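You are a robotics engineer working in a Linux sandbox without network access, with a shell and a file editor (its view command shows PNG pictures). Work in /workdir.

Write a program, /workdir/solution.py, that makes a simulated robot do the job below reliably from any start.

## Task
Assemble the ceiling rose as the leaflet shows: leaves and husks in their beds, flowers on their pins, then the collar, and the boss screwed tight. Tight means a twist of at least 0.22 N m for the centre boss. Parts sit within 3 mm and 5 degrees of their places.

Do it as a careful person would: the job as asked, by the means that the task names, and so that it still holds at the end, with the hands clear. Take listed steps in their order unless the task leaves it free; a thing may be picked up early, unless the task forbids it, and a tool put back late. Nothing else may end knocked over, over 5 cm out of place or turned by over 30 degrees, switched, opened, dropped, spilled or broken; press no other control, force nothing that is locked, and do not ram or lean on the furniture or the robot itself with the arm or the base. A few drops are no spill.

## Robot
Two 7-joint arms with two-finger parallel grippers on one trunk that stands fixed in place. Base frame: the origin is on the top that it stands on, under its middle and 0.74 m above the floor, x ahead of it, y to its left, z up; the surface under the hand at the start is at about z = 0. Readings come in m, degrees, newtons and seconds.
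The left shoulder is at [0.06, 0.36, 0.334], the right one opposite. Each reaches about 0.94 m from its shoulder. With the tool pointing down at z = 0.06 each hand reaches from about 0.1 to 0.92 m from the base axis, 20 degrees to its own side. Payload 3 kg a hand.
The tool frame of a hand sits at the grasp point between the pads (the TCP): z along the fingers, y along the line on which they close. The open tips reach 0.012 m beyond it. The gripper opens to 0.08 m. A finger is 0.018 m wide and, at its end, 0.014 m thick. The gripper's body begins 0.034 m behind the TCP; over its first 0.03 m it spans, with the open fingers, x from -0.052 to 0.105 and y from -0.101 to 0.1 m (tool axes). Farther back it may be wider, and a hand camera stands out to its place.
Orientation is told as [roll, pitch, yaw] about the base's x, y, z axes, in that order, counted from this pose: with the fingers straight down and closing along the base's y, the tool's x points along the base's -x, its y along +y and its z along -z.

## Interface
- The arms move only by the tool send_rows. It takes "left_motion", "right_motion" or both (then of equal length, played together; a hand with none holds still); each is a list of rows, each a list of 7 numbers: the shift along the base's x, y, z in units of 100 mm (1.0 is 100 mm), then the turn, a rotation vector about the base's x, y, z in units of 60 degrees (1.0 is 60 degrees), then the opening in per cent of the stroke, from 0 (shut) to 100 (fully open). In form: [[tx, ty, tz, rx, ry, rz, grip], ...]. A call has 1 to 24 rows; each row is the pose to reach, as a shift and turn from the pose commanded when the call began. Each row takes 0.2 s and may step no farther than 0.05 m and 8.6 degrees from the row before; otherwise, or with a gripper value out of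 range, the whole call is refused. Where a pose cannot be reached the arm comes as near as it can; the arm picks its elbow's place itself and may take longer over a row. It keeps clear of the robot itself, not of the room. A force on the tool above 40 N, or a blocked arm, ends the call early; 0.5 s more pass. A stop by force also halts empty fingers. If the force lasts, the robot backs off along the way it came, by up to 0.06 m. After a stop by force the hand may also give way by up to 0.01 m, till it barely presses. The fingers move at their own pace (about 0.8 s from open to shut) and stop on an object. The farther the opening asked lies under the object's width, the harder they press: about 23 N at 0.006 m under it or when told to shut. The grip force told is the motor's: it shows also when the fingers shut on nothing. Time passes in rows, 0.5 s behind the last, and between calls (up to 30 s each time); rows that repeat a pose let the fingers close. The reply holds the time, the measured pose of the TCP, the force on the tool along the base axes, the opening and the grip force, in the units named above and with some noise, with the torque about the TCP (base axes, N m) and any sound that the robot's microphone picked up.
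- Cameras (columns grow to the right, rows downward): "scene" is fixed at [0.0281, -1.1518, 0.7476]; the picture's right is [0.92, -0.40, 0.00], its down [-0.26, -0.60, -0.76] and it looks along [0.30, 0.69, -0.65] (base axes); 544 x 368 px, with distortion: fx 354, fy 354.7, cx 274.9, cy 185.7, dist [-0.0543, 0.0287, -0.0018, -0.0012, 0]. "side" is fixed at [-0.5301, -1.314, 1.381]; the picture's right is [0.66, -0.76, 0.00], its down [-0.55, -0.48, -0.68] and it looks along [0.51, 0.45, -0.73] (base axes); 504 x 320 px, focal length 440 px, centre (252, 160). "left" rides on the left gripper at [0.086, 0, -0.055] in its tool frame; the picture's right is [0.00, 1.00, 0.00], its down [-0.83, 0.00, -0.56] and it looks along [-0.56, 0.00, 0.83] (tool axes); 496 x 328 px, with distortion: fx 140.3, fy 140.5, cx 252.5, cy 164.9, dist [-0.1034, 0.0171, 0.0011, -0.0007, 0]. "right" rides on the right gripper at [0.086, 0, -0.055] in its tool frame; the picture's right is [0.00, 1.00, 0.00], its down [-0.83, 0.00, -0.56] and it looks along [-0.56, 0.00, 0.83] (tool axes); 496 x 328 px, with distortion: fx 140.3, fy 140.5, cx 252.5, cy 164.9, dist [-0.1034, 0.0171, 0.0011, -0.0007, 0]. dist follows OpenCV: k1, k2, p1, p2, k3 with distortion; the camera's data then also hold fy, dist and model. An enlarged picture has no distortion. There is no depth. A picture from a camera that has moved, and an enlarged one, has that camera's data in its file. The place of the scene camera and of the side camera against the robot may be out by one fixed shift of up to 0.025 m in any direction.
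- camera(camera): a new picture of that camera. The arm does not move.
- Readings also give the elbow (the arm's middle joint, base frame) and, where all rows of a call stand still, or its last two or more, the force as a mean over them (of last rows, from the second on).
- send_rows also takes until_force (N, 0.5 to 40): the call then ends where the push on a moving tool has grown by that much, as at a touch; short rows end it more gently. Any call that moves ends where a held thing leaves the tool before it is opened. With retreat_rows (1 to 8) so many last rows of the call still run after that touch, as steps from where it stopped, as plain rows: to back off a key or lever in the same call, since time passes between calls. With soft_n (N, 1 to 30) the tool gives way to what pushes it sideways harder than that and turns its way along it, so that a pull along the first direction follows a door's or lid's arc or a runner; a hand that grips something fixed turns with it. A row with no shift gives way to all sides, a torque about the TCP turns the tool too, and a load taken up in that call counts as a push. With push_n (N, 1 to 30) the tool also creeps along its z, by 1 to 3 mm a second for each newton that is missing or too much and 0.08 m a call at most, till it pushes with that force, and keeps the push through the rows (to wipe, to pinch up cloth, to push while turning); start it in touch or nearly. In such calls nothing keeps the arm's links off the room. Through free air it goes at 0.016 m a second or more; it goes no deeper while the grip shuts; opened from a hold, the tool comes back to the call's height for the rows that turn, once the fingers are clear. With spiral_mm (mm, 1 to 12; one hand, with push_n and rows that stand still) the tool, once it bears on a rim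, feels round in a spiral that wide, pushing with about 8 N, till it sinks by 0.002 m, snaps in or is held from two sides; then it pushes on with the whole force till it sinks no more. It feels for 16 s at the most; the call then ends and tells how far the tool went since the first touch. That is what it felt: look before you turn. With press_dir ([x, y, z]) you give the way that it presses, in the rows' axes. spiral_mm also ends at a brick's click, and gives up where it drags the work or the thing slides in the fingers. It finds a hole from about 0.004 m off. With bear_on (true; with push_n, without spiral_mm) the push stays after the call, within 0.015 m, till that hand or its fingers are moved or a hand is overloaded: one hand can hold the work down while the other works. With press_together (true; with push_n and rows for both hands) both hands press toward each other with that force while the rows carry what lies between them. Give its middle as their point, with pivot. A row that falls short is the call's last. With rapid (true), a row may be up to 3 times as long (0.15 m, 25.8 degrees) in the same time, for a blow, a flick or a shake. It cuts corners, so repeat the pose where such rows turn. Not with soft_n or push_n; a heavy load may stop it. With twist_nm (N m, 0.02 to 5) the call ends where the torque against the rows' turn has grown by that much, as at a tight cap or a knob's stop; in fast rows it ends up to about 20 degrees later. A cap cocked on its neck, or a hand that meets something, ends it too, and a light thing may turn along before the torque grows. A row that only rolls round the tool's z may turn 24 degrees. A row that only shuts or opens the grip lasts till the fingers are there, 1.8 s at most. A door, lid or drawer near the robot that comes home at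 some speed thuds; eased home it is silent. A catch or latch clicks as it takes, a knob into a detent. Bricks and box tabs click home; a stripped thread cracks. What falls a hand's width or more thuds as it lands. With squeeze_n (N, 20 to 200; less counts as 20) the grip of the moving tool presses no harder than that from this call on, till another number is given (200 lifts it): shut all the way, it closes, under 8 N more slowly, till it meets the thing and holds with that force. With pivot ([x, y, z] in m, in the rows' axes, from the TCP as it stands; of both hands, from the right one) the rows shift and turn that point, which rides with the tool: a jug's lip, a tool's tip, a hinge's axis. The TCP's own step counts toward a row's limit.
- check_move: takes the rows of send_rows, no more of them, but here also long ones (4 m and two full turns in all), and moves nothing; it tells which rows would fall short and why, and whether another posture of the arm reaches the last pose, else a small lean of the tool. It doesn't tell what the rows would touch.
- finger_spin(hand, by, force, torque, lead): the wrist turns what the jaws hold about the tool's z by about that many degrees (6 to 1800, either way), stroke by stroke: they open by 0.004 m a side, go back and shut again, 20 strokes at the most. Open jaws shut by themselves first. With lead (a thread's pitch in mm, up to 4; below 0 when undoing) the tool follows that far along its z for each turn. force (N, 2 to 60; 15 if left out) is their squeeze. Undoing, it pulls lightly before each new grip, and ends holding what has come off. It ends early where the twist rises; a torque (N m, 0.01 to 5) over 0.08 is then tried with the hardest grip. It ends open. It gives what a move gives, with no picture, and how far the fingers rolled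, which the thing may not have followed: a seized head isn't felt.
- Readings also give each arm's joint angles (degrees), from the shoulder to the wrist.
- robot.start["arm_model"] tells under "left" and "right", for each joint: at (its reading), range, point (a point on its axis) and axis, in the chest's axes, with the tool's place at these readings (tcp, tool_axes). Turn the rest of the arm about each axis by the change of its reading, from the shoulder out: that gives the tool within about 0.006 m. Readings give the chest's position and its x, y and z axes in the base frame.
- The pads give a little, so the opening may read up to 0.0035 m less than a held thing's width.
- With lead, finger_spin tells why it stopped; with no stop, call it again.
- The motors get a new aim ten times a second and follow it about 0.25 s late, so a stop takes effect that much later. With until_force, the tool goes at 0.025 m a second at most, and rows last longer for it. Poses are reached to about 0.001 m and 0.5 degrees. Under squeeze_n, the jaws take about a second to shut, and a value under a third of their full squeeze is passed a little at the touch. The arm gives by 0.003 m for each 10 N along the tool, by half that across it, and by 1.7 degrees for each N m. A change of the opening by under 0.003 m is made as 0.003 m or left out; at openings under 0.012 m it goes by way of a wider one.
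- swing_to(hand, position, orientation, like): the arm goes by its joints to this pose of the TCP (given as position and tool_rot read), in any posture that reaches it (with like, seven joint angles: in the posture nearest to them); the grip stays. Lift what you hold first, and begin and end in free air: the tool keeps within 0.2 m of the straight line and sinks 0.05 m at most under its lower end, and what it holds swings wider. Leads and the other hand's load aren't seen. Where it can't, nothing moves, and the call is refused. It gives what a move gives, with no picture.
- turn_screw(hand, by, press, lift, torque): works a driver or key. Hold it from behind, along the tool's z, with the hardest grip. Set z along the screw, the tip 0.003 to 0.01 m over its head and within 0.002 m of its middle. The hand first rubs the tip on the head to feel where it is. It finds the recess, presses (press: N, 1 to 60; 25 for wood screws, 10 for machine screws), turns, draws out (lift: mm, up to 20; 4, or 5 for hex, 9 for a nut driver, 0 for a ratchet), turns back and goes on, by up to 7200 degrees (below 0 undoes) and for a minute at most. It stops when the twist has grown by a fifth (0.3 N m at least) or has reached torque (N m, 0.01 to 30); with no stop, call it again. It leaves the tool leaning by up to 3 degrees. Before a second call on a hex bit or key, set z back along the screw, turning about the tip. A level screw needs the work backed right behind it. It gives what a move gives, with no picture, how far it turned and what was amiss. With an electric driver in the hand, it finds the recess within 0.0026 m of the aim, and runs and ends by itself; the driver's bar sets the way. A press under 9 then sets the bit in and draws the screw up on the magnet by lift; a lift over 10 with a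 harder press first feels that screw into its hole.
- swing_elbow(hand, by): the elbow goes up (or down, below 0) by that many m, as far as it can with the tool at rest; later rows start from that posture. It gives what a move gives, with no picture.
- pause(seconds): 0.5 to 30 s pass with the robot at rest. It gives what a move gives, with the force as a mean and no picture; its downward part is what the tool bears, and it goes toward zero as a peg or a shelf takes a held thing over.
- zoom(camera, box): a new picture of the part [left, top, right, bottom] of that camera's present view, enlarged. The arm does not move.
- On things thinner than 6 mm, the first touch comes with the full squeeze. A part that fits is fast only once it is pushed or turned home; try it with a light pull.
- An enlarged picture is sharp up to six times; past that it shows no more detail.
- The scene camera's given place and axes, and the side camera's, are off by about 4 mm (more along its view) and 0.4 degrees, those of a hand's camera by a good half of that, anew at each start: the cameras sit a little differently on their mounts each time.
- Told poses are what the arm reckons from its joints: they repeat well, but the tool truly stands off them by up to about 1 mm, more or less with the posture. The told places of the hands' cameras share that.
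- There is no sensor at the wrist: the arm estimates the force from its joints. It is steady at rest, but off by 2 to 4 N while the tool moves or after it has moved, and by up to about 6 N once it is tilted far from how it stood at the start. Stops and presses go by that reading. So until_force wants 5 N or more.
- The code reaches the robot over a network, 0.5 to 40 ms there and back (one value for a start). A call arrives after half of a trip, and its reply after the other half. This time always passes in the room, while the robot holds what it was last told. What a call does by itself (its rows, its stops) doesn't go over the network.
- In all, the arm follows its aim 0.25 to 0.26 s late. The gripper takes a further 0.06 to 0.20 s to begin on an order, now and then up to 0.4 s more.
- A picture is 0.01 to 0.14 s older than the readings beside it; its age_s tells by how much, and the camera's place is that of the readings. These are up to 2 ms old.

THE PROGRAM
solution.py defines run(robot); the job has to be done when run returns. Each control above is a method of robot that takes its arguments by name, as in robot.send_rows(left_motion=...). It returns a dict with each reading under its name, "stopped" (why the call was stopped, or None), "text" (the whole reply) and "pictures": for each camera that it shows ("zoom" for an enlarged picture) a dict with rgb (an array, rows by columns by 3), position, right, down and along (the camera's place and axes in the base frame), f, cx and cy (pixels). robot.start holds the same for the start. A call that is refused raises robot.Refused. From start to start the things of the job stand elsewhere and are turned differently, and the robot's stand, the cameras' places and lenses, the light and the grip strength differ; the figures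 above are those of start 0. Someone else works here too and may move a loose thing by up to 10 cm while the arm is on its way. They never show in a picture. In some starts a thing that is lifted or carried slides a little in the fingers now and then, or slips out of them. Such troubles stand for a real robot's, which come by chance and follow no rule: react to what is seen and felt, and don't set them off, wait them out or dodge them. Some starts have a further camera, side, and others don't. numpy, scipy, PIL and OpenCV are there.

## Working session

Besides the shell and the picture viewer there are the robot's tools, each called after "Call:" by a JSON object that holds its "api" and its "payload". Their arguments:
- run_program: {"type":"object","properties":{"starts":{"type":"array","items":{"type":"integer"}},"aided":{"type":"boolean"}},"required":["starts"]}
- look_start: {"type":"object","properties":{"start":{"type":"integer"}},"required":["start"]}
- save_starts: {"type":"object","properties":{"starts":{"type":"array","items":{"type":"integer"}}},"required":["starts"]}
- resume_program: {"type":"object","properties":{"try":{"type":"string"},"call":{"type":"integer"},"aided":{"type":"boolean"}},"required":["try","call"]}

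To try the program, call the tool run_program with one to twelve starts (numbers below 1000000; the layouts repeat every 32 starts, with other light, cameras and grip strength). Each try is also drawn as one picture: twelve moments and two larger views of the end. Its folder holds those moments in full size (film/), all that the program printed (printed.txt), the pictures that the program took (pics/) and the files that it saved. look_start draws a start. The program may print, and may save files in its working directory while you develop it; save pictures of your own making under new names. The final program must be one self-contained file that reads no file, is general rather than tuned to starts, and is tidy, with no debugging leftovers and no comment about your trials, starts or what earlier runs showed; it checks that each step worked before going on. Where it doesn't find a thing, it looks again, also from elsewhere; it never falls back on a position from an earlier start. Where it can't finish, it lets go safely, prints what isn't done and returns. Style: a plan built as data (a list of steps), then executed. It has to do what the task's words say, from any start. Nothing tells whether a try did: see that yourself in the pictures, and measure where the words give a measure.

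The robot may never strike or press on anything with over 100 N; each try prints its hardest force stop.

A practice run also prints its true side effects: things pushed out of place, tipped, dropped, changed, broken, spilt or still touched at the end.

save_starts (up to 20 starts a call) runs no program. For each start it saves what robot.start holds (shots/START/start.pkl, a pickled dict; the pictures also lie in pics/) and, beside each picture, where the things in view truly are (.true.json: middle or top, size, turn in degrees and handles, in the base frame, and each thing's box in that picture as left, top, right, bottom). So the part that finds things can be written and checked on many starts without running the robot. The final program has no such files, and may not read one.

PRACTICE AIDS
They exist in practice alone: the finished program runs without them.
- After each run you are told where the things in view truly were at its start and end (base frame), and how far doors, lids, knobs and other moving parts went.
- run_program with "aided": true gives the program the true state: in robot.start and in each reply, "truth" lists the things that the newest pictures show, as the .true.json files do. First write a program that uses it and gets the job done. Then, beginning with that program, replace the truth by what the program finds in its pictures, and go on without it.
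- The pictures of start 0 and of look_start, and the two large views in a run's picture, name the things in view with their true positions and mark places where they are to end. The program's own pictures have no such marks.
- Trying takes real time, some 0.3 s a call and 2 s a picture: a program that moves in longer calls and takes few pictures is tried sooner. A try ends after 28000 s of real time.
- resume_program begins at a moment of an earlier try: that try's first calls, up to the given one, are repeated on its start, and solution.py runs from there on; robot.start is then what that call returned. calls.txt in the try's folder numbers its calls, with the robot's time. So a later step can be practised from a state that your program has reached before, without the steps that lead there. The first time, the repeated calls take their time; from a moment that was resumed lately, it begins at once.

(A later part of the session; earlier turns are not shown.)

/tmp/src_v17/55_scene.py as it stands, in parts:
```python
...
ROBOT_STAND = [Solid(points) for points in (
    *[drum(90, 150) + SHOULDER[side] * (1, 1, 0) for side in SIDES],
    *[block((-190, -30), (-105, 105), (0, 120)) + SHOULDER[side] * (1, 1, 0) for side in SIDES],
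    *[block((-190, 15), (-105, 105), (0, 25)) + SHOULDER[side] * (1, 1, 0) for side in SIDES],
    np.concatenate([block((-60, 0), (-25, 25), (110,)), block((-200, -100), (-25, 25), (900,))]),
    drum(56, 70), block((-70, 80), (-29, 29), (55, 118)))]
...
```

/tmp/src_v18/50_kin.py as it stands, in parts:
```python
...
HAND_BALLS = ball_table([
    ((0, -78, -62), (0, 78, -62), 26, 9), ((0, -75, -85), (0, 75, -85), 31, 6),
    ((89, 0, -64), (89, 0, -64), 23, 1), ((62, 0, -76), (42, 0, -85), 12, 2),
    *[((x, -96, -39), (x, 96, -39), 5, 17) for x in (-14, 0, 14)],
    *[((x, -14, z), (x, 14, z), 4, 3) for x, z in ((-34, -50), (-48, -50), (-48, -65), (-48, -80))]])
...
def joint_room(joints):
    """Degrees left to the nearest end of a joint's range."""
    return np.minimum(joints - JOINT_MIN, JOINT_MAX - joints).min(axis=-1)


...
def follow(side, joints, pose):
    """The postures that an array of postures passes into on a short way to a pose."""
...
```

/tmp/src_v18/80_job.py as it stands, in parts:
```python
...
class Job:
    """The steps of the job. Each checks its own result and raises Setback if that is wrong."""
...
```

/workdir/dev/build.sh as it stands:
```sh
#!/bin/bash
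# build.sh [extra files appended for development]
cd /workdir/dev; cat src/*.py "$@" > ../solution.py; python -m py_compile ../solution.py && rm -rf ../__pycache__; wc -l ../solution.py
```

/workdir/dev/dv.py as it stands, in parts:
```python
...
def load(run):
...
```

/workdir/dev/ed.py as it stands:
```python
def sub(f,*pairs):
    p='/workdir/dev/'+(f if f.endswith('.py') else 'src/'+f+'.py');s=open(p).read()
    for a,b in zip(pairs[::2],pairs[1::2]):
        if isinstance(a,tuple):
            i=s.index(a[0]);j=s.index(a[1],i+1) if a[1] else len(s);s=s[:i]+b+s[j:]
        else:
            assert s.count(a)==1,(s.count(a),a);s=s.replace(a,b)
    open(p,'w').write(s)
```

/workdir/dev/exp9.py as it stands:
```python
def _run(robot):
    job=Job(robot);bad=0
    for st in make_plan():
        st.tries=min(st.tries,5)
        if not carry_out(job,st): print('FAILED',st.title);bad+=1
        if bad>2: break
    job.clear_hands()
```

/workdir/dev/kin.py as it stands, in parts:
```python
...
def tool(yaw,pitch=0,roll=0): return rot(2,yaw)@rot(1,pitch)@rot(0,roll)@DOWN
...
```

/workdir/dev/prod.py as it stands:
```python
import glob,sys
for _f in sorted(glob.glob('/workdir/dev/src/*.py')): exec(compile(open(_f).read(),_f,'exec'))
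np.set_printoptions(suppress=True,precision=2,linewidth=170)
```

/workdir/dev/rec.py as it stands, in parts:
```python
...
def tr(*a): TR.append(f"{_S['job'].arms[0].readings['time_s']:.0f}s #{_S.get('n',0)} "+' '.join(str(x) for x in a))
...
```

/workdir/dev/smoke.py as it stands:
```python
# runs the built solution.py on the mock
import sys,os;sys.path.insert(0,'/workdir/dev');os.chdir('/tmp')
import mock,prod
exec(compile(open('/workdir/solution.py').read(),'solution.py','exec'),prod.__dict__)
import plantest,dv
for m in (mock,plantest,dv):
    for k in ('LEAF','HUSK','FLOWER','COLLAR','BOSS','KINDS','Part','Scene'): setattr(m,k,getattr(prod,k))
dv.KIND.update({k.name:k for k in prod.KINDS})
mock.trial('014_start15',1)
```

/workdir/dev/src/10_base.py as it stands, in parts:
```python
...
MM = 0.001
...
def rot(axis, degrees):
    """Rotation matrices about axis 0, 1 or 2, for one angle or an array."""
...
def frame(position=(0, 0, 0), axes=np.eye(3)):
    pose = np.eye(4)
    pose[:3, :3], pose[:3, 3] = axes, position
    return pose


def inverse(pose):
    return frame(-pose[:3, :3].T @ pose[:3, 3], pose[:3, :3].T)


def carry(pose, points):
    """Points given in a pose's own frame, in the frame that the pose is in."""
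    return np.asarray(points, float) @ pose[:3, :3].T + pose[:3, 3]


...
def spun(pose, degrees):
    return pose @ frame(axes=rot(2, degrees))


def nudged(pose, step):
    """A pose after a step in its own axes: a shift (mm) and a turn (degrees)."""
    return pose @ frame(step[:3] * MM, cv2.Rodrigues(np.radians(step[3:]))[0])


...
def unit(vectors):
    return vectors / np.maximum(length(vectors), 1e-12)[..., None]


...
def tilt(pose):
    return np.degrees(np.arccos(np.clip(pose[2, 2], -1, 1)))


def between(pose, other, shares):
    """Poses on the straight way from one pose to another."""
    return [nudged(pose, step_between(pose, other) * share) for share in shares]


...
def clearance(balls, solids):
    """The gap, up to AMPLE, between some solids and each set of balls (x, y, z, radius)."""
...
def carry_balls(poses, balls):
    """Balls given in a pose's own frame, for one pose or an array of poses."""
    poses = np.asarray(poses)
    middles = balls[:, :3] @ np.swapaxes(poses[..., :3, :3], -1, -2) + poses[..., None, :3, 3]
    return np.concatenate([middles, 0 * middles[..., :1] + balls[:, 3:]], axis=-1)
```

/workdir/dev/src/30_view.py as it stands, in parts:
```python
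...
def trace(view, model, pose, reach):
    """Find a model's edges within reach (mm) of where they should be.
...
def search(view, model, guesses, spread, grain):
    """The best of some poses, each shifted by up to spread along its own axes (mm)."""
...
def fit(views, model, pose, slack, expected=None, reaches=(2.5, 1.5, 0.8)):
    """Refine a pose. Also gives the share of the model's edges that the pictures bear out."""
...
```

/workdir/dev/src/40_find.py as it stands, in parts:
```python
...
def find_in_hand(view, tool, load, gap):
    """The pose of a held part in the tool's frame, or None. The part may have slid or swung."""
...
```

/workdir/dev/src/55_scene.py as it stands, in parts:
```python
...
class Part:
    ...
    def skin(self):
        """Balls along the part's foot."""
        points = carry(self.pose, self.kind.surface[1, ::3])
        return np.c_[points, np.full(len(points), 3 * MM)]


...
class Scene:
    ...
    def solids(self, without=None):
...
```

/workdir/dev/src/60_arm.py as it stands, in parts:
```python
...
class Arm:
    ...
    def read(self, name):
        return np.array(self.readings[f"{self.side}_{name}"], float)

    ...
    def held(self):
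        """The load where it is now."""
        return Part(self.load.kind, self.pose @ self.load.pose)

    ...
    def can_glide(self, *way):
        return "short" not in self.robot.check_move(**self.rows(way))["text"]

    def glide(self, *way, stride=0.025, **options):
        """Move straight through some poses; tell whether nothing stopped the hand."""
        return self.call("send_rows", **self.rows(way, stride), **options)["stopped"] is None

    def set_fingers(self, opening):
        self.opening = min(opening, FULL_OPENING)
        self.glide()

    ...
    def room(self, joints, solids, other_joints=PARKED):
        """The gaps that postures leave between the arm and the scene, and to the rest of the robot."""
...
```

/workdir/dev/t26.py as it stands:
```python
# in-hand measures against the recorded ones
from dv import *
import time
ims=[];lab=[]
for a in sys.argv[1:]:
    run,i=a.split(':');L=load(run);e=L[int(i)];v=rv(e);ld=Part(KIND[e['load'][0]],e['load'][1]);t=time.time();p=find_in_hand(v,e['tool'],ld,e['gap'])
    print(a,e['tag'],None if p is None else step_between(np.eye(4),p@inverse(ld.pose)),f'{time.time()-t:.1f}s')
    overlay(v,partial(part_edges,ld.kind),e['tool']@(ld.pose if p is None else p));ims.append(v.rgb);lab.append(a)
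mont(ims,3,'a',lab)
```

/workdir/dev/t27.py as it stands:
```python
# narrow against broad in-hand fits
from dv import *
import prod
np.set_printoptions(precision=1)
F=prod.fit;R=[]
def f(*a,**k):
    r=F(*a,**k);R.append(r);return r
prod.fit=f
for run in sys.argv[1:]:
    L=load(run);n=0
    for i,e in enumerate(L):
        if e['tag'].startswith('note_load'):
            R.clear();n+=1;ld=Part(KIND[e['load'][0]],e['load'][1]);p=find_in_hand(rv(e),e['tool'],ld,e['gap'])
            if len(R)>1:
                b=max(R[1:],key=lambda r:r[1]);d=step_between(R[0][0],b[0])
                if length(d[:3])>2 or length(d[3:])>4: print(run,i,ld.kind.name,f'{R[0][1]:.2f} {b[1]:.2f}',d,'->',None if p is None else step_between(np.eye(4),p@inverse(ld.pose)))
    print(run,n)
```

View /workdir/view/a.png

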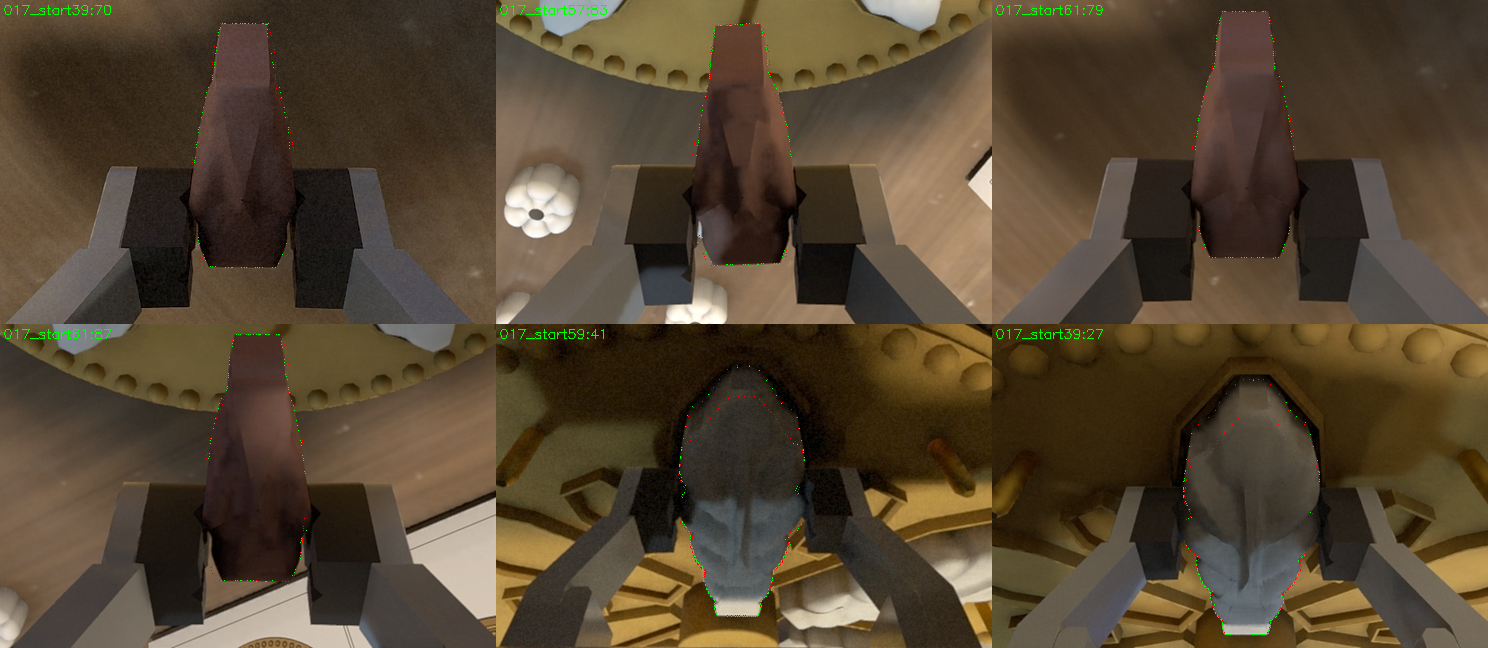

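```bash
cd /workdir/dev; export OMP_NUM_THREADS=1; python - <<'E'
from ed import sub
sub('40_find',('def find_in_hand',''),'''def find_in_hand(view, tool, load, gap):
    """The pose of a held part in the tool's frame, or None. The part may have slid or swung."""
    ahead = unit(np.cross((0, 0, 1), tool[:3, 1]))
    hinge = frame(carry(tool, (0, 0, 6 * MM)), np.c_[ahead, -tool[:3, 1], np.cross(tool[:3, 1], ahead)])
    offset = inverse(hinge) @ tool @ load.pose
    model = partial(held_edges, load.kind, offset, gap)
    outline = partial(held_edges, replace(load.kind, creases=[]), offset, gap)
    guess = search(view, model, [spun(hinge, turn) for turn in range(-15, 16, 3)], (3, 1, 0), 1)
    pose = fit([view], model, guess, (3, 1, 1, 0.5, 2, 8), hinge, reaches=(2, 1.2, 0.6))[0]
    share = trace(view, outline, pose, 0.6)[2]
    for swing in range(-32, 33, 4) if share < 0.75 else ():
        swung = hinge @ frame((0, 0, -5 * MM), rot(1, swing))
        guess = search(view, outline, [spun(swung, turn) for turn in range(-12, 13, 4)], (10, 0, 10), 1.2)
        other, other_share = fit([view], outline, guess, (3, 1, 3, 0.5, 3, 8), reaches=(2, 1.2, 0.6))
        other_share -= 0.12 + abs(swing) / 400
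        if other_share > share:
            pose, share = other, other_share
    return inverse(tool) @ pose @ offset if share > 0.3 else None


''')
E
sed -i "s/^prod.fit=f/prod.fit=f;TT=prod.trace;S=[]\ndef t(*a):\n    r=TT(*a)\n    if sys._getframe(1).f_code.co_name=='find_in_hand': S.append(r[2])\n    return r\nprod.trace=t/; s/{R\[0\]\[1\]:.2f}/{S[-1]:.2f}/" t27.py
(python t27.py 017_start{48,57,61} 018_start19 >/tmp/o1 2>&1 &); python t27.py 017_start{59,44,39,40}; sleep 10; cat /tmp/o1
```

```text
017_start59 40 leaf 0.60 0.91 [ 0.2 -0.7 -0.7  0.  -4.1  2.1] -> [-0.8  0.5  1.1  0.   4.1  1.3]
017_start59 133 boss 0.70 0.70 [ 0.2 -0.  -0.3 -0.4 -6.2 10.3] -> [-1.1  0.2  1.   0.1 -0.3  0.9]
017_start59 134 boss 0.65 0.76 [-0.1  0.2 -0.2  0.6  9.4 12.1] -> [ 1.4  0.2 -0.5 -0.3 -0.7 -0.3]
017_start59 41
017_start44 78 husk 0.74 0.86 [-5.8  0.1 -2.5 -0.  -0.   0.2] -> [-5.   0.4  1.8 -0.1  1.2  1.4]
017_start44 111 flower 0.65 0.70 [ 0.2  0.2 -0.8 -1.5 -4.1  0.6] -> [-1.9 -0.2  1.2 -4.1  1.7 -7.3]
017_start44 141 boss 0.63 0.66 [  7.9  -0.2   5.1  -2.8  28.3 -11.1] -> [-0.5  0.9  1.4  0.1 -0.7  0.4]
017_start44 47
017_start39 42
017_start40 112 leaf 0.42 0.90 [ 1.8 -0.5 -1.2  0.5 -0.8  3. ] -> [ 3.6  0.9  5.8 -6.3  0.6  4.9]
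017_start40 42
017_start48 84 husk 0.72 0.88 [-4.8 -0.1 -1.8  0.  -1.1 -0.3] -> [-4.2 -0.2  1.6 -0.   0.6 -0.4]
017_start48 41
017_start57 132 boss 0.75 0.72 [ 7.3  0.2  3.9 -1.  25.8 -4.1] -> [-0.2 -0.   0.6  0.2 -0.5  0. ]
017_start57 44
017_start61 88 husk 0.74 0.97 [-2.5 -0.4 -2.3  1.2 -5.8 -1. ] -> [-1.4 -1.1  1.  -1.8  1.5 10.4]
017_start61 43
018_start19 41 flower 0.29 0.99 [-2.4 -0.1 -8.5  1.1 -2.9 -3.3] -> [-1.5 -0.4  8.3 -0.4 -0.   6.7]
018_start19 42 flower 0.23 0.95 [-1.5  0.4 -9.2  0.   0.2 -0.2] -> [-3.1  0.   9.1  0.1  0.9  0.7]
018_start19 44 flower 0.36 0.96 [ -6.1   1.1 -10.1  -0.3  -3.2 -22. ] -> [-3.4  0.4  9.  -0.1  1.   0. ]
018_start19 45 flower 0.35 0.88 [ -5.6   0.4 -10.5   0.3  -4.8 -24.3] -> [-7.   0.2  9.7 -0.9  2.8 21.5]
018_start19 47 flower 0.37 0.63 [ -7.   -1.  -13.6  -2.2  -8.7   7. ] -> [ -8.    2.3  11.6   1.    2.1 -10.8]
018_start19 48 flower 0.31 1.00 [ -3.7  -3.5 -11.7  -1.9  -8.5  27.6] -> [ -5.8   3.9  11.8   2.1   6.4 -27.1]
018_start19 50 flower 0.39 0.76 [ -4.6  -3.  -14.1  -2.4 -10.8  26.8] -> [ -5.8   4.3  11.8   0.7  10.  -24.3]
018_start19 51 flower 0.34 0.93 [ -5.7   1.1 -14.2   3.5 -11.7 -17.2] -> [-7.3 -2.2 13.  -1.8 10.4 24.5]
018_start19 14
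```

```bash
cd /workdir/dev; export OMP_NUM_THREADS=1; grep -h -B6 -A4 "load p78" ../runs/017_start44/trace.txt | cut -c1-150; grep -h -B6 -A4 "load p84" ../runs/017_start48/trace.txt | cut -c1-150; python t26.py 017_start44:78 017_start48:84 017_start61:88
```

```text
550s #384  part p75 [ 0.9 -1.3  0.2]
558s #389  lower True [ 0.6 -0.2 -0.3] F [-0.3  2.   0.3]
559s #390  shut 18.0 25.6
566s #394  plate p76 [ 0.2 -0.4 -0.   0. ]
566s #395  load p77 True [ 0.1  0.1  0.3 -0.1  0.3 -0.2] gap 18.0
573s #399  lower True [-0.3 -0.1  0.6] F [-2.   0.1  5.2]
573s #400  load p78 True [-0.7  0.3 -0.3 -0.   1.5  0.9] gap 18.0
578s #404  plate p79 [-0.3 -0.  -0.   0. ]
578s #404  SEATED husk p79 [0.1 0.3 0.5] 
578s #404 == husk left [534.2 -98.6] -> [400.  -10.4   0. ] pitch 0  cost 6.5
582s #407  part p80 [ 0.9  1.4 -0. ]
546s #360  part p81 [ 1.6 -0.5 -0.9]
555s #365  lower True [ 0.2 -0.1  0.4] F [ 0.6 -0.4  1.2]
556s #366  shut 17.9 28.8
564s #370  plate p82 [0.2 0.5 0.  0. ]
564s #371  load p83 True [-0.2 -0.1 -0.5  0.1 -0.   0.5] gap 17.9
571s #375  lower True [ 0.2 -0.4  1.3] F [2.2 0.3 3.5]
571s #376  load p84 True [-0.5 -0.2  0.2 -0.  -0.1 -0.4] gap 17.9
577s #380  plate p85 [-0.3 -0.   0.   0. ]
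577s #380  SEATED husk p85 [-0.2  0.7  0.1] 
577s #380 == flower right [ 369.  -464.5] -> [ 444.8 -221.    21.5] pitch 0  cost 4.9
584s #384  part p86 [ 0.3  0.1 -0.7]
017_start44:78 note_load<g [-4.99  0.38  1.84 -0.06  1.2   1.39] 0.8s
017_start48:84 note_load<g [-4.22 -0.16  1.57 -0.03  0.63 -0.37] 0.7s
017_start61:88 note_load<g [-1.4  -1.11  0.96 -1.85  1.46 10.42] 0.8s
```

View /workdir/view/a.png

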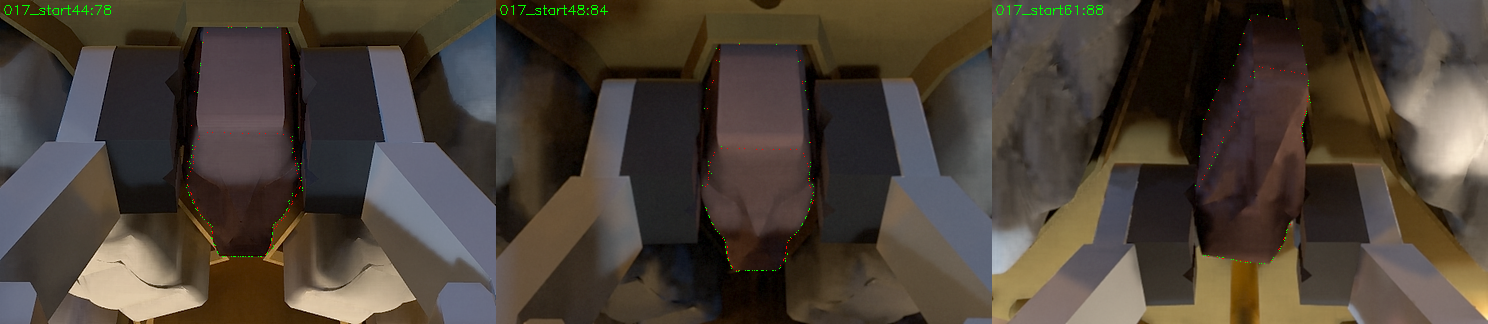

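```bash
cd /workdir/dev; export OMP_NUM_THREADS=1; python - <<'E'
from ed import sub
sub('40_find','if share < 0.75 else ():','if share < 0.66 else ():','other_share -= 0.12 +','other_share -= 0.15 +')
E
cat > exp12.py <<'E'
# deliberate drops, to practise the recovery
_hover=Job.hover
def _drop(job,arm,rng,tumble):
    P=arm.pose;so=job.scene.solids()
    for _ in range(30):
        T=nudged(P,np.r_[rng.uniform(-30,30,2),0,rng.uniform(-25,25)*tumble,rng.uniform(-50,50)*tumble,rng.uniform(-40,40)])
        q=np.array([arm.read('joint angles')]);ok=True
        for t in between(P,T,np.linspace(.1,1,10)):
            q,r=follow(arm.side,q,t);ok&=r[0] and joint_room(q[0])>3 and np.min(arm.room(q,so))>.02 and clearance(carry_balls(t,np.r_[HAND_BALLS,arm.load.skin()]),so+ROBOT_STAND)>.015
        if ok and arm.can_glide(T): arm.glide(T);break
    tr('DROP',arm.load.kind.name,arm.held().pose[:3,3]/MM,round(tilt(arm.held().pose)))
    arm.set_fingers(.08);arm.set_fingers(0)
def hover(job,arm,reach):
    rng=_S.setdefault('rng',np.random.default_rng(int(abs(job.robot.start['left_position'][1])*1e4)))
    go=arm.load and sys._getframe(1).f_code.co_name=='seat' and rng.random()<(DROP_RATE if arm.load.kind.count>1 else .3) and _S.get('drops',0)<5
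    if go: _S['drops']=_S.get('drops',0)+1
    if go and rng.random()<.45 and arm.pose[1,3]>job.scene.plate[1,3]-.45 and arm.pose[0,3]>.15: _drop(job,arm,rng,1)
    _hover(job,arm,reach)
    if go and arm.load and arm.load.kind.count>1: _drop(job,arm,rng,.4)
Job.hover=hover
DROP_RATE=.18
E
./build.sh rec.py exp9.py exp12.py && python smoke.py
```

```text
2020 ../solution.py
014_start15 1868s sim 973 calls 114s cpu 
  fit leaf 1: a leaf has slipped out of the fingers
  fit leaf 2: a leaf has slipped out of the fingers
  fit leaf 3: a leaf has slipped out of the fingers
  ~leaf 169 [439. 386.  11.]
  fit leaf 6: a leaf has slipped out of the fingers
  ~leaf 169 [468. 427.  11.]
  fit leaf 6: a leaf has slipped out of the fingers
  ~leaf 0 [465. 449.  10.]
  fit leaf 6: a leaf has slipped out of the fingers
  fit husk 3: a husk has slipped out of the fingers
  fit husk 6: no husk was to be had
  fit husk 6: no husk was to be had
  fit husk 6: no husk was to be had
  fit husk 6: no husk was to be had
  fit husk 6: no husk was to be had
  FAILED fit husk 6
  ~flower 0 [183. 132.  34.]
  fit flower 4: a flower has slipped out of the fingers
  check leaves, husks and flowers: no husk was to be had
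  check leaves, husks and flowers: no husk was to be had
  check leaves, husks and flowers: no husk was to be had
  check leaves, husks and flowers: no husk was to be had
  check leaves, husks and flowers: no husk was to be had
  FAILED check leaves, husks and flowers
  check the whole rose: no husk was to be had
  FAILED check the whole rose
```

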